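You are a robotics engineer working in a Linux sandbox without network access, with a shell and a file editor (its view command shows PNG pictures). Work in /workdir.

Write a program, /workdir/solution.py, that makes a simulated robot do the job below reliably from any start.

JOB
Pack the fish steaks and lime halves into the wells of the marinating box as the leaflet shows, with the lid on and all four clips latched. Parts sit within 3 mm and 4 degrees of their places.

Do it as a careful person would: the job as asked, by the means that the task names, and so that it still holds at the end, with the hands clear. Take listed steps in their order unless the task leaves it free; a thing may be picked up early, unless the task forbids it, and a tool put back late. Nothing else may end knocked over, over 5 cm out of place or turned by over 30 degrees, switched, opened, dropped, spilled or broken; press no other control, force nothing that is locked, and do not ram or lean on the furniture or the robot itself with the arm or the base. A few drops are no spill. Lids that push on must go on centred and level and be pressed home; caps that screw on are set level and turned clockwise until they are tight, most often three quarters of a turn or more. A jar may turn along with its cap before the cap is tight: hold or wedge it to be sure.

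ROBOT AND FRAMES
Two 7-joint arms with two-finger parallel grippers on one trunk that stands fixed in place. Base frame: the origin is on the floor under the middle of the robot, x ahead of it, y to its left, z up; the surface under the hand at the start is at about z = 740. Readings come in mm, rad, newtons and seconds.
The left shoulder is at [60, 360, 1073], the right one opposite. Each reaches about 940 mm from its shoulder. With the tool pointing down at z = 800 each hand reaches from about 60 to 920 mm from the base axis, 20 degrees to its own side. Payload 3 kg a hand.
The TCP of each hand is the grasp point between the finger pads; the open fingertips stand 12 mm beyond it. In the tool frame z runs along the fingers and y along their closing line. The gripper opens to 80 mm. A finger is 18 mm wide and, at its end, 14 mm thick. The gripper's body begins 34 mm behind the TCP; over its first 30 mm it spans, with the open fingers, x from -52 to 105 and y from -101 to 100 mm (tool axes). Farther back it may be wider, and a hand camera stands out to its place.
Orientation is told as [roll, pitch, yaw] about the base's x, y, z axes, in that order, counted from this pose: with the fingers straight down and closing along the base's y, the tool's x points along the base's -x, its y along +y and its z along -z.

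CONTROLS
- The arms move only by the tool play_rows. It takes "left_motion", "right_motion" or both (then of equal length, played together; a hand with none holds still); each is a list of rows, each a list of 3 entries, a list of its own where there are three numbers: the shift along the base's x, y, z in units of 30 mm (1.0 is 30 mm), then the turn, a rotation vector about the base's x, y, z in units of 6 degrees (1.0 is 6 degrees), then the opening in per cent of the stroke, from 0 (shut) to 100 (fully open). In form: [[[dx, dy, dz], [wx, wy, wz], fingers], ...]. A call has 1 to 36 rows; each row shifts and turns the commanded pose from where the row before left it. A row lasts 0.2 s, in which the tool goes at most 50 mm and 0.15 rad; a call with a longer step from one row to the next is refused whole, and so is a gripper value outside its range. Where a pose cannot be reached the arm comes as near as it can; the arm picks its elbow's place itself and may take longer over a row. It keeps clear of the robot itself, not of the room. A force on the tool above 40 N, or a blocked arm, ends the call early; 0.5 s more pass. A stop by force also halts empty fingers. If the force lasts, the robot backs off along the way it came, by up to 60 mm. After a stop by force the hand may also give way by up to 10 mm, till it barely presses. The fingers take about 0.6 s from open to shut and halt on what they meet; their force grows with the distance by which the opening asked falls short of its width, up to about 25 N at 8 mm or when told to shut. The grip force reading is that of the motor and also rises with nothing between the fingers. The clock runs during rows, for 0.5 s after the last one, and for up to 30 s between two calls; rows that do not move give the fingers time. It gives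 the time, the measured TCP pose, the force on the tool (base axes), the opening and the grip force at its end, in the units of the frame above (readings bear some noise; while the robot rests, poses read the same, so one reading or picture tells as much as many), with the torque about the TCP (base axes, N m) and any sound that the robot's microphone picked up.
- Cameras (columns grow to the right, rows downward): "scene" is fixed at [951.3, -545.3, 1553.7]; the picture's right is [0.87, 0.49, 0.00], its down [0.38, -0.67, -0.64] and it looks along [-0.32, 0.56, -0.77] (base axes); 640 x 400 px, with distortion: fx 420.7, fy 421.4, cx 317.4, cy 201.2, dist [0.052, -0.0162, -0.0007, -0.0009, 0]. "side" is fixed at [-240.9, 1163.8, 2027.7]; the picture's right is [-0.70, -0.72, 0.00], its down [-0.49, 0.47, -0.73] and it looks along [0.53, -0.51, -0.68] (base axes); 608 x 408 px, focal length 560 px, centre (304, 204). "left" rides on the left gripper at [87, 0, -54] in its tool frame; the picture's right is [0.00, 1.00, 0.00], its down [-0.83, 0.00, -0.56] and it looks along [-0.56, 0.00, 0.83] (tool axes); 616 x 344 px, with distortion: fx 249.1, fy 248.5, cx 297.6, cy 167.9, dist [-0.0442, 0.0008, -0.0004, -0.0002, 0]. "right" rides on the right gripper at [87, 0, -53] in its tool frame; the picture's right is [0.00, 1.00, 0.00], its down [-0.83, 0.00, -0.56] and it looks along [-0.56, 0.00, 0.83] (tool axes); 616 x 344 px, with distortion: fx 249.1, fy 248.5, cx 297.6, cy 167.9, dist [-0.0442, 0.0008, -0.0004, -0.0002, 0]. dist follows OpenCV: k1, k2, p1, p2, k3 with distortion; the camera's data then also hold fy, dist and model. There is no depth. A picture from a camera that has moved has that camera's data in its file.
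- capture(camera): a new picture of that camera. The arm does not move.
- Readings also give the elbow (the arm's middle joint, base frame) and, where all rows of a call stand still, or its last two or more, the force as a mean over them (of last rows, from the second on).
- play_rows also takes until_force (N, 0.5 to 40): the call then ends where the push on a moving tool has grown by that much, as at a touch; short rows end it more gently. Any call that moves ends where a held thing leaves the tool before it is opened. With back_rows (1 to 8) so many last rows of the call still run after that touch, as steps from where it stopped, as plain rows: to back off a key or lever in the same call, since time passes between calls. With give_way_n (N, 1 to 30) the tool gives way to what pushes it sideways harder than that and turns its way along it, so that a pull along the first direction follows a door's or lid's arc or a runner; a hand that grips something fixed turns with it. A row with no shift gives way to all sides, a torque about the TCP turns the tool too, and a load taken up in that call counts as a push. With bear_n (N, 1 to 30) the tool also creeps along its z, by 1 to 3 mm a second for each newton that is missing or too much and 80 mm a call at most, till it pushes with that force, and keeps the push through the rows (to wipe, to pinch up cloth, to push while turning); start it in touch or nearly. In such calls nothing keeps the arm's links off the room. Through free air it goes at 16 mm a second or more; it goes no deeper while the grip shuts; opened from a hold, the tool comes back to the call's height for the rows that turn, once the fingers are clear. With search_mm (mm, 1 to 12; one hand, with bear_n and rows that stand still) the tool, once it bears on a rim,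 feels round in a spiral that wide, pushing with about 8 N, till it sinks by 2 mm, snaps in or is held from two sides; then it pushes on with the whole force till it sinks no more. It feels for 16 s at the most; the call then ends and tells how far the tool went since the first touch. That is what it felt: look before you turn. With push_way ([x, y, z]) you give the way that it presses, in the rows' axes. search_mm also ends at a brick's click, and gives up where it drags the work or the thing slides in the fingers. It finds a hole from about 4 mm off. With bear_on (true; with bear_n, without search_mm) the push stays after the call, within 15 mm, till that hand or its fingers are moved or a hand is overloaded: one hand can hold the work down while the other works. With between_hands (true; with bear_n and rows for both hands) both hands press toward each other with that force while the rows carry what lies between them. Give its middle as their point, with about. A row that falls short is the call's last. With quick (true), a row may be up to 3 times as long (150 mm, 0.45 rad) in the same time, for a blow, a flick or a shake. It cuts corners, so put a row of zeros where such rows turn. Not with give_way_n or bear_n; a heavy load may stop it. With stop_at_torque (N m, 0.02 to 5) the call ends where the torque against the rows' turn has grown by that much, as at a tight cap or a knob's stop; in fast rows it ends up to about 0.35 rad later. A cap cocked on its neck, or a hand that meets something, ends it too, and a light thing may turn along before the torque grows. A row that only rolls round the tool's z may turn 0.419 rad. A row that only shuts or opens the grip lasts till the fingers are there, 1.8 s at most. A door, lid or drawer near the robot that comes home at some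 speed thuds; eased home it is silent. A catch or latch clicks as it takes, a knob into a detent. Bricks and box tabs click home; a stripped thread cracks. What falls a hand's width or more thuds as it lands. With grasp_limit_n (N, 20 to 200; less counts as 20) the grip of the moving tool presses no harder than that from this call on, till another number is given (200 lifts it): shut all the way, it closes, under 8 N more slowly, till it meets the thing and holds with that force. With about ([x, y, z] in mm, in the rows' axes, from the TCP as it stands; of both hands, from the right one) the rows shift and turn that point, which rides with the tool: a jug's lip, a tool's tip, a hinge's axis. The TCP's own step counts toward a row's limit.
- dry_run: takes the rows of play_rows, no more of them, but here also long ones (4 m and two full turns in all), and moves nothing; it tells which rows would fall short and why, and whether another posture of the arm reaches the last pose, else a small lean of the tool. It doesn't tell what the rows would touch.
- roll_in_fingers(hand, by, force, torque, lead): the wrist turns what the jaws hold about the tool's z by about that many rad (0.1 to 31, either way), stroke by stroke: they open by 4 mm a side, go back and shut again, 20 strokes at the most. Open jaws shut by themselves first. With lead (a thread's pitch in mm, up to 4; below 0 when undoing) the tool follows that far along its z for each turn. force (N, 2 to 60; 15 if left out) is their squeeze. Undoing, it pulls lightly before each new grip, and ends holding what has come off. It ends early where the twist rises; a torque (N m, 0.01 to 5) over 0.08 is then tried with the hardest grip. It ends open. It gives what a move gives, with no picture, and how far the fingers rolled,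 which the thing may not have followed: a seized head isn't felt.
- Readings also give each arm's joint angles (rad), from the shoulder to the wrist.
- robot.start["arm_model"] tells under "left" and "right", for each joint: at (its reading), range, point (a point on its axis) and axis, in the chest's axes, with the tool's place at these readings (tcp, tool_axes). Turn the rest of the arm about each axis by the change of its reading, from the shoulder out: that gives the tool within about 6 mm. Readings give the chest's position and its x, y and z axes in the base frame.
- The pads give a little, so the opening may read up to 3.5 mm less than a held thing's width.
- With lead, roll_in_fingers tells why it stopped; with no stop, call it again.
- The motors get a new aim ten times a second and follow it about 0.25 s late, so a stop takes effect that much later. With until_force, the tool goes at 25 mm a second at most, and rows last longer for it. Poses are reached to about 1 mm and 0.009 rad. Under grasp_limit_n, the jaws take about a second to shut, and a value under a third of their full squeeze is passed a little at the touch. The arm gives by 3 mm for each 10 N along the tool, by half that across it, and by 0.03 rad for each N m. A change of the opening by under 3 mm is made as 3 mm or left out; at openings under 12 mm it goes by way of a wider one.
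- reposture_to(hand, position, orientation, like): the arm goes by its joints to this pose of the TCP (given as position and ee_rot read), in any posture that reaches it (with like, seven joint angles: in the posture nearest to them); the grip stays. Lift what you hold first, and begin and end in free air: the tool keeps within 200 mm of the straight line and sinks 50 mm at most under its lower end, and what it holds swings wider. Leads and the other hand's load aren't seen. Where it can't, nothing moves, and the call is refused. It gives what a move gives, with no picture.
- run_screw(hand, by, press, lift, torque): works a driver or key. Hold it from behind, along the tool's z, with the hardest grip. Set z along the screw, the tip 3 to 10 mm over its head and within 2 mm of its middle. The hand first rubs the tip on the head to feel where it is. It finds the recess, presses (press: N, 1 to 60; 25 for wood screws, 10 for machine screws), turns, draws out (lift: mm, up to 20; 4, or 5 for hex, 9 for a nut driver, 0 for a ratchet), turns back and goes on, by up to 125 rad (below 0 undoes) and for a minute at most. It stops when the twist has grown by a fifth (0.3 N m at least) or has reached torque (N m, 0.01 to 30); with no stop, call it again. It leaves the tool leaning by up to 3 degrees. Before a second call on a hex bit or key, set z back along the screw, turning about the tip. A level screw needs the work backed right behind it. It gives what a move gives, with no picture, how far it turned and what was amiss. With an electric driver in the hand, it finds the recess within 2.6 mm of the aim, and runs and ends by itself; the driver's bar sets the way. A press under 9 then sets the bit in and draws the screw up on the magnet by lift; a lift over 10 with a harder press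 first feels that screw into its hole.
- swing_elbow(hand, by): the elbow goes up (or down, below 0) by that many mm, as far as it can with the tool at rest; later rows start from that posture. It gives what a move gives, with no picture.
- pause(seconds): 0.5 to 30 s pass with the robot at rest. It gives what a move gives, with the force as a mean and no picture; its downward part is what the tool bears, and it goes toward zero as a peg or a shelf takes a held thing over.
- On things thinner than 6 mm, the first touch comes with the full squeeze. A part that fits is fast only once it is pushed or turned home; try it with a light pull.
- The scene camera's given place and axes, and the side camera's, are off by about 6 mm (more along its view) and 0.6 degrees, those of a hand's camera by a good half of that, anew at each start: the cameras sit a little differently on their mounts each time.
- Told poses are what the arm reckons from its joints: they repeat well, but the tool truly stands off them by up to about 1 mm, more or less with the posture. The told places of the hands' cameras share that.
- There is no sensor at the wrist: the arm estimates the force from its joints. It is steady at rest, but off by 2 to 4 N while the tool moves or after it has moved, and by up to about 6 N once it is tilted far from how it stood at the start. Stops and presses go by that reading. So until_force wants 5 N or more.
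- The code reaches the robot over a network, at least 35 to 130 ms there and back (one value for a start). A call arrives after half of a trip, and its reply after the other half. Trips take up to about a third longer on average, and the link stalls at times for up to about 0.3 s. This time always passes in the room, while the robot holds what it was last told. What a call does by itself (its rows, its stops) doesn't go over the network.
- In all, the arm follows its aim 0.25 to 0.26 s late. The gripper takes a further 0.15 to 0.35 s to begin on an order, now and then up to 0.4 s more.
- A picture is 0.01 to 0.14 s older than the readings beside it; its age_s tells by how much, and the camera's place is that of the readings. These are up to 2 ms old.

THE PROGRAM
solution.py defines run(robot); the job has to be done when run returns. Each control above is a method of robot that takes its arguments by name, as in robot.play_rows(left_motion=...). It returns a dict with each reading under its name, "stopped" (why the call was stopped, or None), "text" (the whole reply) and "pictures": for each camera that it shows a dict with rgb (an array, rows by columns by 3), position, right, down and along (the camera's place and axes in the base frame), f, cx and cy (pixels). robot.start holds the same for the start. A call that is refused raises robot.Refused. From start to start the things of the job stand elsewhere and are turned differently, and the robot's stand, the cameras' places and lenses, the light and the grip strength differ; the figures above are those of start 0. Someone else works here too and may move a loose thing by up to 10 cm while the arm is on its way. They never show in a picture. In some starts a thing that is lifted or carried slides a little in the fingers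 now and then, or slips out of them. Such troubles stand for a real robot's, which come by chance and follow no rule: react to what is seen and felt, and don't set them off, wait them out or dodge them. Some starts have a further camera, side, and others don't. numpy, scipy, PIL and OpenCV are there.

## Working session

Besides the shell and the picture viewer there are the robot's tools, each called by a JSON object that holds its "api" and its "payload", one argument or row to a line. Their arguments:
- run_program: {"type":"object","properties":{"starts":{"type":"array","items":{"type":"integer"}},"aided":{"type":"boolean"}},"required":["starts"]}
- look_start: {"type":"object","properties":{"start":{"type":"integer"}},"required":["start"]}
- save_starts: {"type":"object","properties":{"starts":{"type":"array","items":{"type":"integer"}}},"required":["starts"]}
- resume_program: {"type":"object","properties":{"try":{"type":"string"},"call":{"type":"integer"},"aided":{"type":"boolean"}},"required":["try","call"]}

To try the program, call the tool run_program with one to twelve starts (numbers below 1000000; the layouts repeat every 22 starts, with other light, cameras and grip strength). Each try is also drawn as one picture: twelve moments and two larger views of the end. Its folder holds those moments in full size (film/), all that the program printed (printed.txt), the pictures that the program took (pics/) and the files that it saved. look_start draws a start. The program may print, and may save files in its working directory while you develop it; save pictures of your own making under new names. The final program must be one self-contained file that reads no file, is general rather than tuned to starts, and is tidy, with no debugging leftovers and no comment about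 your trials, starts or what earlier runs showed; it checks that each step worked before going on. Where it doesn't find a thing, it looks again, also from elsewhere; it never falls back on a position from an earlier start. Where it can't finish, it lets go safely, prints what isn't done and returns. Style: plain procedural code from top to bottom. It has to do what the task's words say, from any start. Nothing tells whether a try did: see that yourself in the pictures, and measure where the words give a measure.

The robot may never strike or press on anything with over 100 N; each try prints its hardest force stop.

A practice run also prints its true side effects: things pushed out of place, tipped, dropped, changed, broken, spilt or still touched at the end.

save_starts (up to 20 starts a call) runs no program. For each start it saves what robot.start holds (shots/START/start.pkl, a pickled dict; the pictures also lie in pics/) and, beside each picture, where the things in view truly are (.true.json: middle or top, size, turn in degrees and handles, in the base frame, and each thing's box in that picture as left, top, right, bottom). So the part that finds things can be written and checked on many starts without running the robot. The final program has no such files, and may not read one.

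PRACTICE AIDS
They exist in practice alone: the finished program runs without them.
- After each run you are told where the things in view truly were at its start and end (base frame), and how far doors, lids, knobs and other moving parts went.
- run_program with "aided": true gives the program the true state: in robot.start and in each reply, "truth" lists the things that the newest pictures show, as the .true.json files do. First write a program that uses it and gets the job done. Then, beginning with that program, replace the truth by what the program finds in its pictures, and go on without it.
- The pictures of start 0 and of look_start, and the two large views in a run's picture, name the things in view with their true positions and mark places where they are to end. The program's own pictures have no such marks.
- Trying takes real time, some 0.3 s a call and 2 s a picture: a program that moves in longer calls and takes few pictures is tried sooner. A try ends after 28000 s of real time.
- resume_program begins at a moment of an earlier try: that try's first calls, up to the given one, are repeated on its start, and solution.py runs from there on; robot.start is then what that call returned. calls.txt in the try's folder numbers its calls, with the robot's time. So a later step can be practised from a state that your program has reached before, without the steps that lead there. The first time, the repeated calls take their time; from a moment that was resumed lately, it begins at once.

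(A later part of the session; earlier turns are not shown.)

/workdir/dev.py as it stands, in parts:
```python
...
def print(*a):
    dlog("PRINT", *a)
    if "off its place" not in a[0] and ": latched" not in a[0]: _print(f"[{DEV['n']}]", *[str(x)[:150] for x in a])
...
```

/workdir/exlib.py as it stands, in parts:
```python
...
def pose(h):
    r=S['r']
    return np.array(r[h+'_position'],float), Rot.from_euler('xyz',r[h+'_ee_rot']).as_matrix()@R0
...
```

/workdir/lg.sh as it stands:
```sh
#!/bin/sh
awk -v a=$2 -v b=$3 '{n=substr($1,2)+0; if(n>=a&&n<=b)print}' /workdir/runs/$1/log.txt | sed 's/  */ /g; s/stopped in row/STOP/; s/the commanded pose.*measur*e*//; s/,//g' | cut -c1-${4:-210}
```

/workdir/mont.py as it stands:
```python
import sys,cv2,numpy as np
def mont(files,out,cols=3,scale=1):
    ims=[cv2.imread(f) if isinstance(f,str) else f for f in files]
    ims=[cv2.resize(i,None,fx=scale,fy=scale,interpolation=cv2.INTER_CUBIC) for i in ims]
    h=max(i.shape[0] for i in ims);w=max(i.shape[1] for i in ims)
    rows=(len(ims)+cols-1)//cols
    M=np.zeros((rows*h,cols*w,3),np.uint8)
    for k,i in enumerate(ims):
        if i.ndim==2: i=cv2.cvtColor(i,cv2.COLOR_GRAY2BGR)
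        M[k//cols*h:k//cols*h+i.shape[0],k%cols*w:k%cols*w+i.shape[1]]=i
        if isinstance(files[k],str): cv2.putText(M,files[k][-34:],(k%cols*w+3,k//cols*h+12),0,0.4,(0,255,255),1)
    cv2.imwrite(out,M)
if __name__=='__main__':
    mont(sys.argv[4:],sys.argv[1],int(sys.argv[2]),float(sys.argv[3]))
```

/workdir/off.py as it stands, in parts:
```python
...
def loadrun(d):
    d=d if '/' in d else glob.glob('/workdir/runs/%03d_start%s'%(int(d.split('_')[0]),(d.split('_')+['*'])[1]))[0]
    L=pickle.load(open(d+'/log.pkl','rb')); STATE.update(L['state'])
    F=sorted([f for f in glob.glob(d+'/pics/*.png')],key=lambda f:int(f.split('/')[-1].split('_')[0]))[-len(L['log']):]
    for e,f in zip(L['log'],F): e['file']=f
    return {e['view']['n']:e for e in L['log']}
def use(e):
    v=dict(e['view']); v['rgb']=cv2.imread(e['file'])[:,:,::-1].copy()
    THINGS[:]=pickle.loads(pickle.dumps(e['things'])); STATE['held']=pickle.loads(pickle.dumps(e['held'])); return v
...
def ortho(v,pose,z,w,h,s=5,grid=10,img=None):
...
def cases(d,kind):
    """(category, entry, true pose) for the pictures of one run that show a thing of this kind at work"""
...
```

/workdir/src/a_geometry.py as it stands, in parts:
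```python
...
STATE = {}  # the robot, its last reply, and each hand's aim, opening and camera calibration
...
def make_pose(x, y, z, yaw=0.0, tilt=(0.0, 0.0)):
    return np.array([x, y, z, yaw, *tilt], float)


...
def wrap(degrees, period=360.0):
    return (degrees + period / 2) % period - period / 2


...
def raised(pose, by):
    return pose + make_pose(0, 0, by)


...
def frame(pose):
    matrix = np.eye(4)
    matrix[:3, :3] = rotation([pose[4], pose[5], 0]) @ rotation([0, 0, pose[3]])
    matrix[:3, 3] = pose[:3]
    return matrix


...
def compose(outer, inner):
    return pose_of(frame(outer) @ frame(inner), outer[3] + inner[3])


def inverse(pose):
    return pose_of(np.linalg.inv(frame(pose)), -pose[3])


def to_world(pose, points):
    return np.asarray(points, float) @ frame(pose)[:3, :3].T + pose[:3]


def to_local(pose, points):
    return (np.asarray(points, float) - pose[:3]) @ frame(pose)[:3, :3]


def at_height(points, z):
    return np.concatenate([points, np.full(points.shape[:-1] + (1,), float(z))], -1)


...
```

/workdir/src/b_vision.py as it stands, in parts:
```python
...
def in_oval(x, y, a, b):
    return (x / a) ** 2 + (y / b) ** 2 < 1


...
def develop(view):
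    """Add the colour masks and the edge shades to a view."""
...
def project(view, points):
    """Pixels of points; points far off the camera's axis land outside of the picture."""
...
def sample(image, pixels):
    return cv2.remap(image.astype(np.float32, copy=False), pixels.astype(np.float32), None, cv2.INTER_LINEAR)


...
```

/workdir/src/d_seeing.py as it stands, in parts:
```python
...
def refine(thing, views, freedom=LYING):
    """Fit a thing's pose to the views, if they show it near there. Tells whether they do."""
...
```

```bash
cd /workdir && ./lg.sh 011_start0 160 180 200; echo; ./lg.sh 011_start1 500 524 200
```

```text
[160] move travel l 21 [706.8 -31.8 851.6] [-0.1 25.1 60.2] F [-0.3 0.1 1.9] op 79.6 0.1 t 350.1 
[161] spot steak 0.90@[680 -82 140]
[161] fit confirm steak [679.2 -81.6 741.5 138.8 0. 0. ] 1.00 1.00 ERR [ 0.2 -0.6 -0.5] -0.2 tilt 0.0
[162] move travel l 21 [677.0 -82.4 787.2] [ -0.3 0.3 -41. ] F [-0.4 0.5 0.7] op 59.5 0.0 t 355.4 
[163] fit pick steak [678.9 -80.6 742.6 139.6 0. 0. ] 0.86 1.00 ERR [-0.1 0.4 0.6] 0.6 tilt 0.0
[163] fit pick steak [679. -81.1 742.5 138.8 0. 0. ] 0.93 2.00 ERR [ 0. -0.1 0.5] -0.2 tilt 0.0
[164] move travel l 3 [676.8 -82.3 784.2] [ -0.3 0.3 -41. ] F [0.1 1.3 1.5] op 59.5 0.0 t 356.8 
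[165] move trim l 2 [679.5 -80.7 784.2] [ 0.2 0.1 -41. ] F [0.3 -0.2 0.7] op 59.5 0.0 t 357.8 
[166] move pick l 7 [679.3 -81.0 761.6] [ 0.2 0.1 -41. ] F [-0.4 0.5 1.4] op 59.5 0.1 t 359.8 
[167] fingers squeeze l 5 [679.6 -80.8 761.9] [ 0.1 -0.2 -41.4] F [-0.1 0.6 1.7] op 46.6 5.2 t 361.7 
[169] move rise l 7 [679.2 -80.5 844.3] [ 0.1 -0.2 -41.4] F [0.7 1.2 0.7] op 46.6 4.7 t 363.8 inhand [ -0.5 0.2 -11.3] yaw 0 tilt 0.0
[170] move travel l 16 [743.7 105.7 843.9] [ 8.3 -0.1 -117.7] F [0.2 0.3 0.8] op 46.2 5.1 t 367.6 inhand [ -0.5 0.3 -14.1] yaw 4 tilt 8.0
[171] fit check_grip steak [753.1 113. 826.8 56.1 -3.2 -8.1] 0.65 0.89 ERR [5.8 8.5 5.6] -9.9 tilt 8.0
[171] fit check_box box [742.3 188.9 740.1 62.1 0. 0. ] 0.57 0.42 ERR [ 0.3 -0.1 0.1] 0.1 tilt 0.0
[172] move travel l 3 [738.0 96.8 838.1] [ 8. -1.1 -111.9] F [0.0 2.3 0.3] op 46.2 4.1 t 369.0 inhand [ -0.3 0.3 -13.3] yaw 4 tilt 8.0
[173] move set_in_food l 14 [737.5 97.3 775.5] [ 8. -1.1 -111.9] F [0.3 1.4 1.5] op 46.2 4.4 t 372.4 inhand [ -0.9 0.5 -13.7] yaw 4 tilt 8.0
[174] set_in_food pack l 6 [738.5 97.3 769.7] [ 8.1 -1. -111.9] F [0.7 2.1 4.2] op 46.2 4.6 t 374.1 inhand [ -0.5 -0.2 -11.8] yaw 4 tilt 6.0
[175] fingers release l 5 [738.5 97.3 769.7] [ 8. -1. -112.] F [-0.1 0.9 1.6] op 54.4 0.0 t 376.8 inhand [ -0.9 0.8 -11.9] yaw 4 tilt 4.0
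[176] move rise l 5 [737.5 96.7 844.4] [ 8. -1.1 -111.9] F [0.2 0.6 0.6] op 54.4 0.0 t 378.3 
[177] move travel l 10 [725.2 53.2 850.3] [ 0. 24.8 -112. ] F [-0.7 0.7 0.4] op 79.9 0.0 t 381.4 
[178] fit check_box box [742.2 188.9 740. 62.3 0. 0. ] 0.83 0.48 ERR [ 0.2 -0.1 0. ] 0.3 tilt 0.0
[178] spot steak 0.67@[744 96 70]
[178] fit inspect steak [741.1 98. 747.6 71.4 0. 0. ] 0.88 1.00 ERR [ 0.1 1. -1.4] -0.6 tilt 4.0
[178] RESULT lower steak 4 est [-8. 1.7 1.6 9.1 0. 0. ] true [-8.7 0.7 3. ] 10.0 tilt 4.0
[179] move travel l 18 [740.8 98.5 837.6] [ 0.4 -0.1 161.2] F [0.1 0.8 0.9] op 24.1 0.0 t 386.6 
[180] move slide l 6 [740.6 98.8 789.4] [ 0.4 -0.1 161.2] F [-1.8 0.6 0.8] op 24.1 0.0 t 388.4 

[500] put_aside fetch r 8 [739.6 -0.2 760.7] [ 5.9 -0.1 -39.7] F [0.5 -1.9 -1.3] op 46.8 5.0 t 1052.2 inhand [ 0.2 -0.6 -9.7] yaw -0 tilt 0.0
[501] fingers release r 5 [739.9 -1.1 761.3] [ 5.9 -0.1 -39.2] F [0.6 -1.0 -0.5] op 59.0 0.0 t 1054.2 inhand [ -0.6 -0.1 -10.3] yaw 0 tilt 0.0
[502] move rise r 6 [740.0 -0.3 844.1] [ 5.8 -0.1 -39.2] F [0.6 -0.8 -1.4] op 59.0 0.0 t 1055.9 
[503] move travel r 20 [380.0 -439.9 1020.3] [ 0.2 0. -0.2] F [0.4 -0.7 -0.7] op 59.0 0.1 t 1060.5 
[504] move travel l 21 [766.9 47.8 851.4] [-0.1 24.9 60.1] F [-1.2 -1.0 1.8] op 79.9 0.1 t 1065.3 
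[505] spot steak 0.97@[740 0 140]
[505] fit confirm steak [740.8 0.5 741.6 140.8 0. 0. ] 1.00 1.00 ERR [ 0.8 0.5 -0.4] -0.2 tilt 0.0
[506] move travel l 20 [739.5 -0.2 786.6] [ -0.1 -0.2 -38.9] F [0.4 -1.1 1.9] op 60.1 0.0 t 1070.4 
[507] fit pick steak [740.5 1.3 742.4 141.7 0. 0. ] 0.89 1.00 ERR [0.5 1.3 0.4] 0.7 tilt 0.0
[507] fit pick steak [740.6 0.9 742.3 141. 0. 0. ] 0.95 2.00 ERR [0.6 0.9 0.3] 0.0 tilt 0.0
[508] move travel l 3 [739.8 -0.3 783.5] [ -0.1 -0.2 -38.9] F [-1.5 0.7 1.0] op 60.1 0.1 t 1071.7 
[509] move trim l 2 [740.3 1.3 783.5] [ -0.1 -0.2 -38.9] F [-0.8 -0.5 1.3] op 60.1 0.1 t 1072.7 
[510] move pick l 7 [740.8 1.3 762.0] [ -0.1 -0.2 -38.9] F [-0.8 0.4 2.2] op 60.1 0.1 t 1074.6 
[511] fingers squeeze l 5 [740.8 1.3 761.9] [ -0.1 -0.2 -38.9] F [-0.8 0.2 2.2] op 46.4 4.4 t 1076.6 
[513] move rise l 7 [740.8 0.6 843.9] [ 0.1 0.2 -38.9] F [-1.8 1.0 0.3] op 46.4 4.2 t 1078.7 inhand [ -0.1 0.4 -10.9] yaw -0 tilt 0.0
[514] move travel l 18 [721.6 194.1 843.7] [ 5.3 -0.1 -133.6] F [0.3 -0.5 0.9] op 46.4 4.1 t 1082.8 inhand [ 0.5 -0.3 -14.7] yaw -5 tilt 5.0
[515] fit check_grip steak [727. 199.3 823.4 47.6 -3.2 -4.5] 0.72 0.91 ERR [4.3 6.8 3.4] 6.6 tilt 5.0
[515] fit check_box box [742.7 275.1 739.4 45.7 0. 0. ] 0.47 0.35 ERR [ 0.7 0.1 -0.6] -1.3 tilt 0.0
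[515] fit <genexpr> deck [742.2 275.8 771.6 46. -0.2 -0.4] 0.60 0.49 ERR [ 0.1 0.9 -0.4] -0.0 tilt 0.0
[516] move travel l 3 [716.6 188.8 837.5] [ 5.4 0.4 -135.1] F [-0.3 -0.5 1.0] op 46.4 3.5 t 1084.2 inhand [ 0.4 -0.6 -15.5] yaw -5 tilt 5.0
[517] move set_in_food l 8 [716.4 188.3 806.4] [ 5.4 0.4 -135.1] F [-1.0 0.2 0.6] op 46.4 3.3 t 1086.6 inhand [ 0.6 -0.1 -15.5] yaw -5 tilt 5.0
[518] set_in_food pack l 6 [717.1 188.3 799.8] [ 5.5 0.4 -135. ] F [0.8 -1.3 4.2] op 46.4 3.8 t 1088.3 inhand [ -0.3 -0.4 -12.8] yaw -7 tilt 3.0
[519] fingers release l 5 [716.2 188.9 798.5] [ 5.5 0.4 -135. ] F [-1.8 0.2 1.1] op 54.4 0.1 t 1090.1 inhand [ -0.5 0.6 -13.6] yaw -6 tilt 0.0
[520] move rise l 4 [715.8 188.8 843.5] [ 5.5 0.4 -135. ] F [-0.5 -0.9 -0.6] op 54.4 0.0 t 1091.5 
[521] move travel l 10 [682.3 154.5 849.6] [ 0.3 25. -134.9] F [0.9 1.0 -0.5] op 79.9 0.1 t 1094.4 
[522] fit check_box box [743. 275.4 739.3 46.4 0. 0. ] 0.69 0.47 ERR [ 1. 0.4 -0.7] -0.6 tilt 0.0
[522] fit <genexpr> deck [742.2 275.9 771.3 45.9 -0.2 -0.4] 0.61 0.50 ERR [ 1.1 0.9 -0.7] -0.1 tilt 0.0
[522] spot steak 0.93@[720 189 40]
[522] fit inspect steak [719.3 188.4 777.3 39.1 -0.2 -0.4] 0.98 1.00 ERR [1.3 0.4 1.3] 0.1 tilt 0.0
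[522] RESULT upper steak 4 est [-5.8 -1.5 1.9 -6.9 0. 0. ] true [-5.6 -0.9 0. ] -7.0 tilt 0.0
[523] move travel l 17 [718.4 188.1 867.2] [ 0.1 0.2 -50.8] F [0.2 -1.2 1.1] op 24.1 0.1 t 1099.2 
[524] move slide l 6 [718.5 188.1 818.8] [ 0.1 0.2 -50.8] F [-0.1 0.2 1.4] op 24.1 0.1 t 1101.0 
```

```bash
cd /workdir && cat > t10.py <<'E'
from off import *
ims=[]
for d in ['11_0','11_1','11_2']:
    C=[c for c in cases(d,'steak') if c[0]=='well']
    for cat,e,p in C[::max(1,len(C)//4)][:4]:
        v=use(e); rgb=v['rgb']*STATE['gain']['left']
        a=ortho(v,p,15.5,50,38,3,grid=0)
        g=ortho(v,p,15.5,50,38,3,grid=0,img=np.clip(rgb[...,1]*200,0,255).astype(np.uint8))
        s=ortho(v,p,15.5,50,38,3,grid=0,img=np.clip(np.log((rgb[...,0]+.02)/(rgb[...,1]+.02))*250+20,0,255).astype(np.uint8))
        ims.append(np.vstack([a,g,s]))
mont(ims,'tmp/m.png',6)
E
python3 t10.py
for r in 010_start0 011_start0 011_start1 011_start2; do grep inhand runs/$r/log.txt | grep -E "move (rise|travel)" | sed 's/.*\(^\[[0-9]*\]\).*op \([0-9.]*\) \([0-9.]*\).*inhand/\1 \2 \3/; s/  */ /g' | awk '{printf "%s | ", $0} END {print ""}' | sed 's/ tilt [0-9.]*//g; s/yaw//g' | cut -c1-2500; echo; done
```

```text
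[45] 46.6 4.2 [-1.7 0.3 -9. ]  2 | [46] 46.6 4.1 [ -1.9 0.1 -10. ]  2 | [47] 46.6 3.7 [-1.5 -0.2 -9.2]  2 | [49] 46.6 4.3 [-1.7 0.3 -9.1]  2 | [86] 46.6 4.6 [ 0.7 0.1 -10.2]  4 | [87] 46.6 4.3 [ 1.1 -0.4 -10.1]  4 | [89] 46.6 4.4 [ 0.7 -0.7 -10.5]  5 | [106] 46.6 4.3 [-0.7 0.2 -9.9]  -0 | [107] 46.6 4.7 [-0.9 0.6 -9.6]  0 | [122] 46.2 5.0 [-2.1 0.4 -9.8]  -7 | [123] 46.2 4.3 [ -2.8 -0.1 -10.1]  -6 | [125] 46.2 4.7 [-3.2 0. -9.6]  -6 | [142] 46.6 4.8 [ 0.9 -0.1 -9.3]  0 | [143] 46.6 4.6 [ 0.5 -0.5 -9.5]  0 | [156] 46.6 4.1 [-1.9 0.6 -9.9]  2 | [157] 46.6 4.3 [ -2.3 -0.6 -10.1]  2 | [159] 46.6 4.4 [ -1.5 0.1 -10. ]  2 | [175] 17.3 24.7 [-1.1 0.1 -7.6]  15 | [176] 17.3 25.8 [-1. 0.4 -8. ]  15 | [178] 17.3 25.0 [-1.1 0.2 -7.4]  15 | [196] 34.3 5.4 [ -0.4 0.3 -10.6]  44 | [197] 34.3 5.4 [-0.3 -0. -9.7]  43 | [199] 34.3 5.2 [ 0.2 0.3 -10.2]  43 | [213] 34.0 5.0 [ 0.2 0.5 -9.8]  -77 | [214] 34.0 4.2 [ 0.6 0.2 -10.7]  -77 | [216] 34.0 4.7 [ 0.6 0.4 -10.1]  -77 | [233] 46.6 4.4 [ 5. 1.4 -8.2]  -1 | [234] 46.6 5.1 [ 4.5 0.7 -8.1]  -1 | [246] 46.6 4.4 [-3.5 -0.1 -8.6]  2 | [247] 46.6 4.3 [-2.9 0.1 -8.8]  3 | [249] 46.6 4.3 [-2.9 -0.2 -8.3]  3 | [272] 50.7 6.4 [ 0.2 -1. -10.7]  -27 | [273] 50.7 6.2 [ 1.6 -0.6 -10.6]  -26 | [286] 46.6 4.4 [ -2.7 0.4 -10.7]  -1 | [287] 46.6 4.6 [ -2.3 -0.4 -10.7]  -1 | [289] 46.6 4.9 [ -2.8 -0.7 -10.6]  -1 | [324] 46.6 5.5 [ 1.5 -0.4 -9.3]  1 | [325] 46.6 4.7 [ 1.5 0.1 -9.7]  1 | [338] 46.6 5.1 [ 0.2 0.5 -10.3]  4 | [339] 46.6 4.9 [ 0.2 -0.1 -10.4]  4 | [341] 46.6 4.6 [ 0.4 -0.3 -10. ]  4 | [377] 46.6 4.2 [ 2.9 1.4 -9.4]  -0 | [378] 46.6 4.3 [ 2.6 1.2 -8.6]  0 | [391] 46.6 4.2 [ 0.2 -0.2 -10.3]  -2 | [392] 46.6 3.6 [ 0.4 -0.1 -10.1]  -2 | [394] 46.6 4.0 [ 0. -0.1 -10.3]  -2 | 

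[45] 46.6 4.2 [ 0.2 0.4 -10.2]  0 | [46] 46.6 4.0 [ 0.2 -0.3 -10.6]  0 | [47] 46.6 4.3 [ 0.8 -0.7 -10.5]  1 | [49] 46.6 4.3 [ 0.7 -0.5 -10.5]  0 | [73] 46.6 4.5 [ -0.7 -0.1 -12.2]  0 | [74] 46.6 4.9 [ -0.4 0.1 -12.5]  0 | [76] 46.6 4.3 [ 0. -0.4 -12.4]  0 | [102] 46.6 4.4 [ 0.7 -0. -9. ]  -1 | [103] 46.6 3.8 [-0.5 -0.7 -9.6]  -1 | [117] 46.6 4.4 [ -0.7 0.2 -10.9]  1 | [118] 46.6 4.1 [ -1.1 0.1 -12.3]  4 | [120] 46.6 4.2 [ -1.1 0.3 -12.4]  3 | [154] 46.6 4.6 [ 0.5 -0.2 -9.8]  0 | [155] 46.6 4.6 [ 0.3 -1.1 -10.2]  0 | [169] 46.6 4.7 [ -0.5 0.2 -11.3]  0 | [170] 46.2 5.1 [ -0.5 0.3 -14.1]  4 | [172] 46.2 4.1 [ -0.3 0.3 -13.3]  4 | [212] 17.3 24.5 [ 0.7 -0.6 -8. ]  60 | [213] 17.3 24.6 [ 0.3 -0.4 -8.1]  60 | [215] 17.3 25.1 [ 0.2 -0.2 -7.3]  60 | [233] 34.3 6.3 [ 0.2 -0.8 -10.2]  -61 | [234] 34.3 5.7 [-0.1 0.2 -9.9]  -61 | [236] 34.3 5.6 [ 0.4 -0.1 -10.4]  -61 | [259] 34.0 4.6 [-0.1 -0.1 -9.3]  -77 | [260] 34.0 4.8 [-0.2 -0.3 -4.5]  -77 | [262] 34.0 4.7 [ 0.3 -0. -4.9]  -77 | [287] 46.6 5.0 [ 0.6 -0. -9.8]  1 | [288] 46.6 4.7 [ 0.6 -0.5 -9.8]  1 | [302] 46.6 4.9 [ 0.7 0.6 -10.9]  1 | [303] 44.5 0.0 [ 10.5 -40. -92.8]  -11 | [330] 44.9 0.2 [ -1.4 -2.5 -94.1]  -2 | [357] 46.6 4.5 [ 0.1 0.6 -10.6]  0 | [358] 46.6 4.2 [ 0.1 0.5 -10.3]  0 | [360] 46.6 4.7 [ -0.4 -0.3 -10.9]  1 | [385] 46.6 4.3 [-0.9 -1.1 -8.3]  -0 | [386] 46.6 4.2 [ 0. -0.8 -8.8]  -1 | [399] 46.6 4.0 [ -0.6 0.3 -10.8]  1 | [400] 46.6 4.0 [ -0.5 -0.5 -11. ]  1 | [402] 46.6 4.1 [ 0.1 0.4 -10.6]  1 | [463] 46.9 5.9 [ 3.9 1. -9.6]  -0 | [464] 46.6 4.4 [ 2.8 1.3 -10.4]  -0 | [478] 46.6 4.8 [ 1. 0. -10.1]  -0 | [479] 46.6 4.1 [ -0.4 0.3 -10.6]  0 | [481] 46.6 4.3 [ 0.8 0.5 -10.4]  -0 | [520] 46.6 5.1 [ 3.9 0.8 -8.4]  -1 | [521] 46.6 3.8 [ 3. 0.8 -8.7]  -1 | [537] 46.2 6.0 [ -0.1 -0.1 -10.7]  0 | [538] 46.2 6.5 [ -0. 0.4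 -10.8]  0 | [540] 46.2 6.0 [ -0.1 0.8 -11.1]  0 | [566] 27.5 25.2 [ -1.1 -0.4 -10.2]  -15 | [567] 27.5 25.0 [ -0.5 0. -10.2]  -14 | [569] 27.5 24.7 [-0.6 -0.1 -9.9]  -14 | 

[46] 46.4 4.9 [ 0.6 -0.6 -10.3]  0 | [47] 46.4 4.2 [ 0.8 1.2 -10.2]  0 | [49] 46.4 4.6 [ 0.8 0.6 -9.9]  0 | [81] 46.4 5.1 [ 1. 0.2 -9.8]  -1 | [82] 44.6 0.0 [ 26.4 -30.8 -93.4]  -16 | [108] 46.4 5.1 [ 0.2 -0. -10.2]  1 | [109] 46.4 4.8 [ 1.2 1.2 -10.5]  0 | [111] 46.4 5.5 [ 1.7 0.9 -10.6]  0 | [149] 46.4 4.2 [ 0.7 -0.5 -11.2]  1 | [150] 46.4 4.1 [ 0.6 -0.1 -11.2]  1 | [152] 46.4 4.5 [ 1.3 -0.4 -11.6]  0 | [191] 46.4 5.0 [ 1. -0.2 -10.6]  -0 | [192] 46.4 5.1 [ 1.7 -0.3 -10.7]  -1 | [194] 46.4 4.9 [ 1.4 -0.9 -10.5]  -1 | [234] 17.6 28.0 [-0.7 -0.8 -6.9]  -30 | [235] 17.6 27.9 [-0.5 0.1 -6.4]  -30 | [237] 17.6 27.7 [-0.1 -0.1 -6.9]  -30 | [256] 34.2 6.5 [ 1. -0.5 -9.8]  38 | [257] 34.2 6.8 [ 0.6 0.5 -9.5]  37 | [259] 34.2 6.6 [ 0.1 0.2 -9.9]  37 | [284] 34.2 6.3 [-0.9 -0.2 -9.7]  -68 | [285] 34.2 7.4 [-0.9 0. -9.8]  -68 | [287] 34.2 6.8 [-0.7 -0. -9.7]  -68 | [318] 46.4 3.8 [ 1.5 -0.5 -11. ]  1 | [319] 46.4 4.2 [ 1.8 0.2 -10.3]  1 | [321] 46.4 4.1 [ 2. 0.8 -10.8]  0 | [361] 46.4 4.8 [-0.3 -0.1 -9.7]  -1 | [362] 45.0 0.2 [ 1. 0.1 -35.9]  -0 | [391] 46.4 4.8 [ 0.4 0.5 -10.7]  1 | [392] 46.4 4.3 [ 1.2 0.3 -10.5]  1 | [394] 46.4 4.5 [ 1.8 0.7 -11.3]  1 | [441] 50.0 6.8 [ 7.2 0.5 -7.6]  -24 | [442] 50.0 6.6 [ 7.9 -0. -7.5]  -24 | [455] 46.4 4.4 [ 0.4 0.9 -11.5]  0 | [456] 46.4 4.5 [ 0.3 -0.4 -12. ]  1 | [458] 46.4 4.5 [ 0.1 -0.4 -11.7]  1 | [498] 46.8 5.3 [ 0. 0.1 -9.9]  0 | [499] 46.8 5.5 [ 0.1 -0.9 -9.3]  -0 | [513] 46.4 4.2 [ -0.1 0.4 -10.9]  -0 | [514] 46.4 4.1 [ 0.5 -0.3 -14.7]  -5 | [516] 46.4 3.5 [ 0.4 -0.6 -15.5]  -5 | [563] 27.7 28.1 [ -0.8 -0.4 -10.3]  -45 | [564] 27.7 28.1 [-0.7 0. -9.6]  -45 | [566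] 27.7 27.8 [-0. -0.4 -9.6]  -45 | 

[46] 46.4 5.2 [ 2. 0.1 -11.1]  -1 | [47] 46.4 5.3 [ 1.1 -0.4 -11.5]  -1 | [49] 46.4 5.2 [ 1.3 -0.1 -11.7]  -1 | [89] 46.4 5.0 [ 0.9 -0.2 -10.6]  -0 | [90] 46.4 4.8 [ 0.1 -0.5 -11. ]  -1 | [92] 46.4 5.2 [ 0.8 -0.3 -10.8]  -1 | [142] 46.2 5.8 [ 1.8 0. -10.8]  1 | [143] 46.2 5.2 [ 1.3 0.3 -10.2]  -0 | [145] 46.2 5.3 [ 1.2 0.2 -10.1]  1 | [184] 46.4 5.5 [ -0.3 0.4 -10.8]  1 | [185] 46.4 5.8 [ -0.1 0.4 -10.8]  0 | [187] 46.4 5.0 [ -0.8 -0.2 -11.1]  0 | [228] 17.7 39.7 [ 0.7 0. -6.4]  -45 | [229] 17.7 38.9 [ 1.3 -0.2 -6.7]  -45 | [231] 17.7 39.4 [ 1.3 -0.2 -6.4]  -45 | [266] 34.0 8.0 [ 0.4 -0.1 -8.9]  60 | [267] 34.0 7.9 [ 0.9 0.3 -9.4]  60 | [269] 34.0 8.1 [ 0.4 0. -9.4]  60 | [292] 34.2 6.0 [ 0.3 -0.4 -9. ]  -30 | [293] 34.2 5.9 [-0.2 -0.1 -9.1]  -30 | [295] 34.2 5.9 [ 0.8 -0.2 -9.2]  -30 | [320] 46.4 5.8 [ 0.6 0.5 -9.4]  -0 | [321] 46.4 5.3 [ 1. -0.1 -9.3]  -0 | [335] 46.2 6.1 [ 0.3 -0.2 -9.7]  -1 | [336] 46.2 5.7 [ 0. -0.6 -10.1]  -1 | [338] 46.2 6.5 [ 0.4 -0. -9.6]  -1 | [371] 46.4 5.3 [ 0.8 -0.2 -10.4]  -0 | [372] 46.4 4.6 [ 1.2 -0.1 -10.4]  -0 | [386] 46.2 5.4 [ 1.3 -0.4 -10.8]  -0 | [387] 46.2 6.0 [ 1.1 -0.8 -10.9]  -0 | [389] 46.2 6.4 [ 1.1 -0.5 -11. ]  -0 | [431] 51.2 4.9 [ 0.8 -0.4 -10.1]  -27 | [432] 51.2 4.0 [ -0. 0.3 -10.3]  -27 | [446] 46.2 6.2 [ 1.1 -0.7 -10.5]  0 | [447] 46.2 6.7 [ 1.4 -0.2 -10. ]  -1 | [449] 46.2 6.5 [ 1.5 0.5 -10.3]  -0 | [490] 46.8 6.8 [ 1.2 0.2 -10.3]  0 | [491] 46.8 6.4 [ 1.5 0.3 -9.5]  0 | [504] 46.4 5.0 [ 1. -0.4 -10.3]  -0 | [505] 46.4 5.2 [ 1.3 0.2 -9.9]  -0 | [507] 46.4 5.1 [ 1. 0.1 -10.5]  -0 | [548] 27.4 39.1 [ 1.2 -0.4 -9.1]  60 | [549] 27.4 38.9 [ 1.4 -0.4 -9.5]  60 | [551] 27.4 38.9 [ 0.7 0.3 -9.4]  60 | 
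```

View /workdir/tmp/m.png

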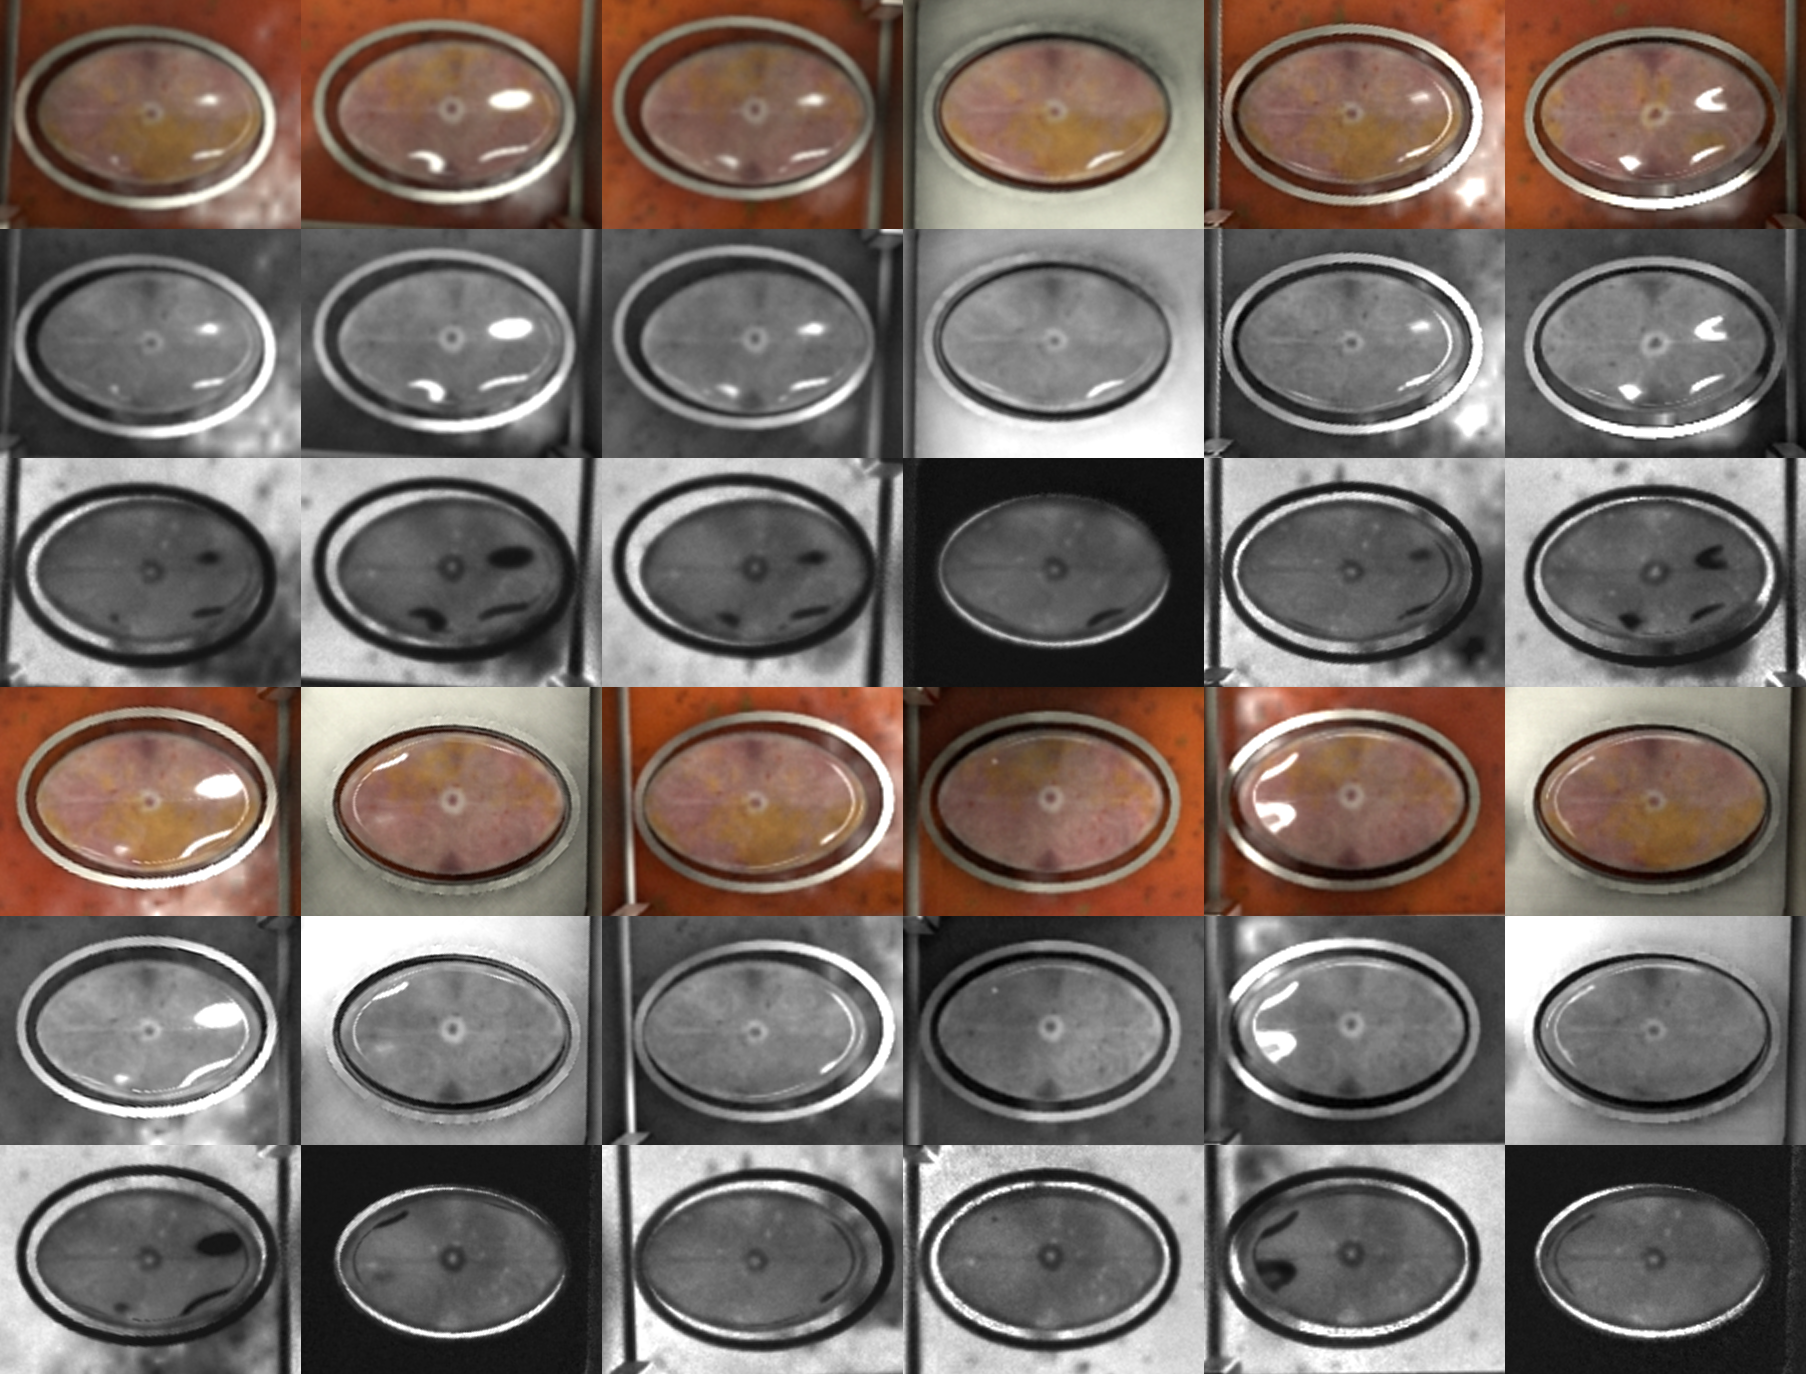

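```bash
cd /workdir && cat > t11.py <<'E'
from off import *
import off
from scipy.optimize import minimize
FACE={"steak":(33,20,17.8),"lime":(16.5,16.5,20)}
PAR=dict(s1=0.8,s2=5,glare=1.35,clip=0.06)
def marks(view,kind,pose):
    a,b,top=FACE[kind]
    grid=np.moveaxis(np.mgrid[-a:a:0.8,-b:b:0.8],0,-1)
    points=to_world(pose,at_height(grid,top))
    if 'log' not in view: view['log']=np.log(cv2.GaussianBlur(view['rgb'].astype(np.float32),(0,0),PAR['s1'])+5)
    px=project(view,points)
    c=sample(view['log'],px)
    known=in_oval(grid[...,0],grid[...,1],a,b)*sample(develop(view)['open'],px)
    w=known.astype(np.float32)[...,None]
    f=np.dstack([c[...,1],2*(c[...,0]-c[...,1]),c[...,1]-c[...,2]])
    mean=cv2.GaussianBlur(f*w,(0,0),PAR['s2'])/(cv2.GaussianBlur(w,(0,0),PAR['s2'])[...,None]+1e-3)
    if kind=='steak':
        gl=np.clip((c[...,1]-np.median(c[...,1][known>.5])-0.3)/0.2,0,1)
        w=w*(1-cv2.dilate(gl,np.ones((5,5),np.uint8)))[...,None]
        mean=cv2.GaussianBlur(f*w,(0,0),PAR['s2'])/(cv2.GaussianBlur(w,(0,0),PAR['s2'])[...,None]+1e-3)
    return np.tanh((f-mean)/PAR['clip']),w
def match(view,kind,pose,ref,freedom):
    free=np.flatnonzero(freedom)
    def P(x):
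        p=pose.copy(); p[free]+=x; return p
    def cost(x):
        m,w=marks(view,kind,P(x)); w=w*ref[1]
        return -(w*m*ref[0]).sum()/np.sqrt((w*m*m).sum()*(w*ref[0]**2).sum()+1e-6)+0.002*((x/freedom[free])**2).sum()
    r=minimize(cost,np.zeros(len(free)),method='Nelder-Mead',options=dict(initial_simplex=np.vstack([np.zeros(len(free)),2*np.eye(len(free))]),xatol=0.05,fatol=1e-3))
    return P(r.x),-r.fun
if __name__=='__main__':
  kind=sys.argv[1]
  for d in ['11_0','11_1','11_2']:
    E={};top=None
    for cat,e,p in cases(d,kind):
        if e['view']['hand']!='left': continue
        v=use(e); hp=v['hand_pose']
        if cat=='top':
            t=dict(kind=kind,pose=p.copy(),packed=False); refine(t,[v],np.array([9,9,0,9,0,0])); top=marks(v,kind,t['pose']); continue
        if cat=='ref':
            g0=compose(inverse(hp),p); ref=marks(v,kind,p); continue
        if cat=='hover':
            p0=compose(hp,g0); t=dict(kind=kind,pose=p0.copy(),packed=False)
            best=max([match(v,kind,raised(p0,dz),ref,np.array([9,9,9,9,0,0])) for dz in (-4,0,4)],key=lambda r:r[1])
            q,s=best; er=compose(inverse(p),q); er[:3]=to_local(hp,q[:3])-to_local(hp,p[:3]); er[3]=wrap(er[3])
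            ch=compose(inverse(hp),q)-g0; ch[3]=wrap(ch[3])
            print(d,v['n'],'hover',f'{s:.2f}','change',ch[:4].round(1),'err',er[:4].round(1))
        elif cat=='well':
            t=dict(kind=kind,pose=p+make_pose(1.5,-1.5,0,3),packed=False); refine(t,[v],np.array([9,9,0,9,0,0]))
            q,s=match(v,kind,t['pose'],top,np.array([9,9,0,9,0,0])); er=compose(inverse(p),q)
        else: continue
        E.setdefault(cat,[]).append([*er[:4],s])
    for cat in E: a=np.array(E[cat]); print(cat,d,len(a),'mean',a.mean(0),'sd',a.std(0),'max',abs(a).max(0),'min s',a[:,4].min().round(2))
E
time python3 t11.py steak; python3 t11.py lime
```

```text
11_0 48 hover 0.72 change [ 0.3 -1.2 -0.1 -0.3] err [ 0.4 -0.8  0.3 -0.9]
11_0 75 hover 0.80 change [ 0.3 -1.3 -0.2 -0.1] err [ 0.9 -0.9  0.1 -0.1]
11_0 119 hover 0.84 change [ 0.2  1.1 -2.5  2.7] err [-0.2 -0.2 -1.  -0.5]
11_0 171 hover 0.88 change [-0.7  1.  -3.   3.5] err [0.2 0.8 0.2 0.3]
11_0 359 hover 0.82 change [-0.5 -1.2 -0.1  0. ] err [-0.8 -2.3 -0.3  0.1]
11_0 401 hover 0.85 change [-1.4 -0.4 -0.1 -0. ] err [-1.4  0.4  0.5 -0.7]
11_0 480 hover 0.86 change [-0.5  0.6 -0.3 -0. ] err [ 1.   0.5  0.2 -0.2]
11_0 539 hover 0.85 change [-0.6  0.5 -0.4  0.2] err [-1.3  0.2 -0.1 -0. ]
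hover 11_0 8 mean [-0.15 -0.29 -0.03 -0.26  0.83] sd [0.88 0.93 0.45 0.4  0.05] max [1.39 2.26 1.05 0.89 0.88] min s 0.72
well 11_0 21 mean [-0.12 -0.14 -0.   -0.07  0.88] sd [0.3  0.67 0.   0.44 0.03] max [0.63 1.32 0.   0.88 0.93] min s 0.82
11_1 48 hover 0.80 change [ 1.7  0.6 -0.6 -0. ] err [ 1.5 -0.9 -0.2 -0. ]
11_1 110 hover 0.81 change [ 1.7  0.2 -0.   0. ] err [ 1.6 -1.4 -0.4  0.4]
11_1 151 hover 0.88 change [ 0.2 -0.6 -0.5 -0. ] err [-0.  -1.  -0.7 -0.2]
11_1 193 hover 0.90 change [ 0.5 -0.5 -0.2  0.1] err [ 0.  -0.9 -0.3  0.3]
11_1 320 hover 0.82 change [ 1.6 -0.2 -0.  -0.1] err [ 0.9 -0.8 -0.6  0.1]
11_1 393 hover 0.80 change [ 1.4 -0.2  0.1 -0. ] err [ 0.4 -0.4 -0.4  0.4]
11_1 457 hover 0.81 change [-0.6 -0.7 -0.2  0.4] err [-0.6  0.7  0.1 -0.2]
11_1 515 hover 0.86 change [-0.8 -1.2 -4.4 -5. ] err [-1.  -1.  -0.6  0.3]
hover 11_1 8 mean [ 0.36 -0.71 -0.39  0.12  0.84] sd [0.88 0.58 0.26 0.25 0.04] max [1.64 1.37 0.75 0.4  0.9 ] min s 0.8
well 11_1 31 mean [-0.21 -0.23 -0.   -0.07  0.87] sd [0.86 0.57 0.   0.32 0.03] max [1.65 1.32 0.   0.84 0.91] min s 0.8
11_2 48 hover 0.83 change [-0.2  0.9 -0.8  0. ] err [-0.3  0.9 -0.7  0.4]
11_2 91 hover 0.80 change [-0.5  1.  -0.4 -0.3] err [ 0.3  1.4 -0.5  0.1]
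11_2 144 hover 0.83 change [ 0.4  0.6 -0.   0.1] err [ 1.2  0.2 -0.2  0.7]
11_2 186 hover 0.79 change [ 0.2  0.3 -0.   0.1] err [-0.1  0.5 -0.4  0.3]
11_2 337 hover 0.75 change [-0.8  0.9 -0.2 -0.3] err [-0.5  1.8  0.3 -1.2]
11_2 388 hover 0.84 change [-0.1  1.  -0.2 -0.3] err [-0.3  1.4  0.  -0.2]
11_2 448 hover 0.70 change [ 1.2 -1.   0.1 -0.1] err [ 1.6 -1.1 -0.4  0.7]
11_2 506 hover 0.65 change [ 0.4 -0.3  0.3  0.4] err [ 1.  -1.1  1.   0. ]
hover 11_2 8 mean [ 0.37  0.51 -0.1   0.1   0.77] sd [0.73 1.05 0.52 0.55 0.06] max [1.55 1.85 1.05 1.15 0.84] min s 0.65
well 11_2 30 mean [-0.25  0.02 -0.    0.42  0.87] sd [0.82 0.48 0.   0.5  0.04] max [1.51 0.97 0.   1.38 0.94] min s 0.78
11_0 235 hover 0.82 change [0.1 0.2 0.3 0.4] err [1.  0.1 0.  0.5]
11_0 261 hover 0.63 change [ 0.9 -0.7  5.9 -0.4] err [ 0.8 -0.8  0.4 -0.1]
hover 11_0 2 mean [ 0.94 -0.35  0.22  0.22  0.72] sd [0.09 0.48 0.22 0.33 0.09] max [1.03 0.83 0.44 0.55 0.82] min s 0.63
well 11_0 4 mean [ 0.04 -0.38 -0.   -0.81  0.69] sd [0.48 0.47 0.   0.37 0.13] max [0.69 1.   0.   1.31 0.83] min s 0.56
11_1 258 hover 0.91 change [ 0.   0.8  0.2 -0. ] err [1.  0.7 0.3 0.7]
11_1 286 hover 0.95 change [ 0.1  0.3  0.1 -0. ] err [ 0.1  0.7  0.6 -0.1]
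hover 11_1 2 mean [0.54 0.7  0.47 0.31 0.93] sd [0.47 0.04 0.16 0.42 0.02] max [1.01 0.74 0.63 0.73 0.95] min s 0.91
well 11_1 5 mean [ 0.05  0.65 -0.    0.46  0.65] sd [0.64 0.46 0.   0.47 0.05] max [1.09 1.19 0.   1.03 0.7 ] min s 0.59
11_2 268 hover 0.89 change [ 0.1 -1.1 -0.1 -0.1] err [-0.2 -1.3 -0.1  0.3]
11_2 294 hover 0.89 change [-0.2 -0.1  0.1  0.1] err [ 0.6  0.2  0.2 -0.5]
hover 11_2 2 mean [ 0.21 -0.54  0.02 -0.08  0.89] sd [0.39 0.71 0.17 0.38 0.  ] max [0.6  1.25 0.19 0.45 0.89] min s 0.89
well 11_2 4 mean [ 0.59 -0.77 -0.    0.41  0.72] sd [0.84 0.29 0.   0.2  0.05] max [1.42 1.06 0.   0.71 0.76] min s 0.67
real	0m19.597s
user	0m18.917s
sys	0m0.586s
```

```bash
cd /workdir && cat > t12.py <<'E'
from off import *
for d in ['11_0','11_1']:
    R=loadrun(d); A=[]
    for n,e in R.items():
        v=e['view']
        if v['hand']!='left': continue
        hp=v['hand_pose']; A.append([n,*to_local(hp,v['position']),*np.degrees(v['along']@frame(hp)[:3,:3]),*hp[3:]])
    A=np.array(A); print(A.mean(0)[1:7],A.std(0)[1:7]); print(A[8:24])
E
python3 t12.py
```

```text
[-86.36   0.12  52.98  32.23  -0.01 -47.37] [0.45 0.52 0.21 0.03 0.04 0.02]
[[  34.    -86.51    0.54   53.01   32.22    0.03  -47.38 -134.73   17.75  -17.74]
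 [  36.    -86.87    0.19   52.76   32.16    0.05  -47.42 -194.76   -6.6   -23.98]
 [  38.    -86.92    0.18   52.72   32.19    0.05  -47.4  -194.94   -6.23  -24.19]
 [  40.    -87.32    0.33   53.15   32.15   -0.04  -47.43 -210.11    0.21    0.14]
 [  44.    -87.09    0.12   53.15   32.17   -0.05  -47.41 -210.11    0.21    0.14]
 [  48.    -86.67   -0.9    52.84   32.23   -0.06  -47.37   62.3     3.88    6.77]
 [  55.    -86.39   -1.1    52.93   32.22    0.01  -47.38   65.84  -22.75    9.91]
 [  63.    -85.77    0.1    53.46   32.2    -0.03  -47.4   -57.89   21.27   13.54]
 [  65.    -86.49    0.65   53.21   32.21   -0.    -47.38 -117.69   22.07  -11.58]
 [  67.    -86.25    0.17   53.13   32.26    0.02  -47.35  -82.28    0.1     0.13]
 [  72.    -86.61    0.52   52.73   32.26    0.02  -47.35  -82.28    0.1     0.13]
 [  75.    -86.77   -0.63   52.82   32.26   -0.03  -47.36   61.76   -3.74   -6.97]
 [  83.    -86.58   -0.72   53.09   32.21   -0.03  -47.38   76.64  -24.45    5.64]
 [  91.    -86.15    0.66   53.1    32.22   -0.03  -47.38 -102.79   24.25   -5.5 ]
 [ 109.    -86.23   -0.78   53.15   32.22   -0.04  -47.37   44.7   -17.61   17.72]
 [ 111.    -85.99    0.14   53.07   32.23   -0.04  -47.37  -54.72   -0.03   -0.16]]
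[-86.62   0.38  52.76  32.22   0.01 -47.38] [0.65 0.43 0.25 0.03 0.04 0.02]
[[  34.    -86.81   -0.32   52.65   32.18    0.03  -47.41 -134.87   17.63  -17.86]
 [  36.    -86.64   -0.82   52.46   32.27   -0.03  -47.34 -180.05   -0.13  -25.04]
 [  38.    -86.43   -0.92   53.08   32.15   -0.01  -47.42 -180.05   -0.13  -24.87]
 [  40.    -87.04   -0.8    52.83   32.24    0.01  -47.37 -178.88    0.     -0.11]
 [  45.    -87.12   -0.58   52.73   32.23    0.01  -47.38 -179.39    0.     -0.11]
 [  48.    -85.78    0.12   52.57   32.18    0.04  -47.41   45.61    5.45    5.57]
 [  55.    -85.43    0.32   53.39   32.21    0.    -47.38   61.59  -21.72   11.75]
 [  63.    -86.75    0.84   52.58   32.19   -0.04  -47.4   -58.98   20.98   12.81]
 [  71.    -87.12    0.56   52.6    32.23    0.01  -47.37  -58.64   21.24   12.82]
 [  73.    -86.76    0.77   52.66   32.23    0.06  -47.37  -58.67   21.19   12.9 ]
 [  75.    -87.41   -0.1    52.88   32.19    0.07  -47.4  -126.91   -0.16   -0.02]
 [  80.    -87.43   -0.02   52.78   32.17    0.06  -47.41 -125.88   -0.16   -0.03]
 [  84.    -86.9     0.44   52.53   32.15    0.07  -47.42  -81.88   24.66    3.25]
 [  92.    -86.27    0.27   52.85   32.25   -0.01  -47.36   22.8    -6.24   14.84]
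 [  94.    -85.83    0.7    52.97   32.26    0.01  -47.35   22.69   -6.21   14.85]
 [  96.    -86.01    0.46   52.82   32.23   -0.03  -47.37   22.69   -6.21   14.85]]
```

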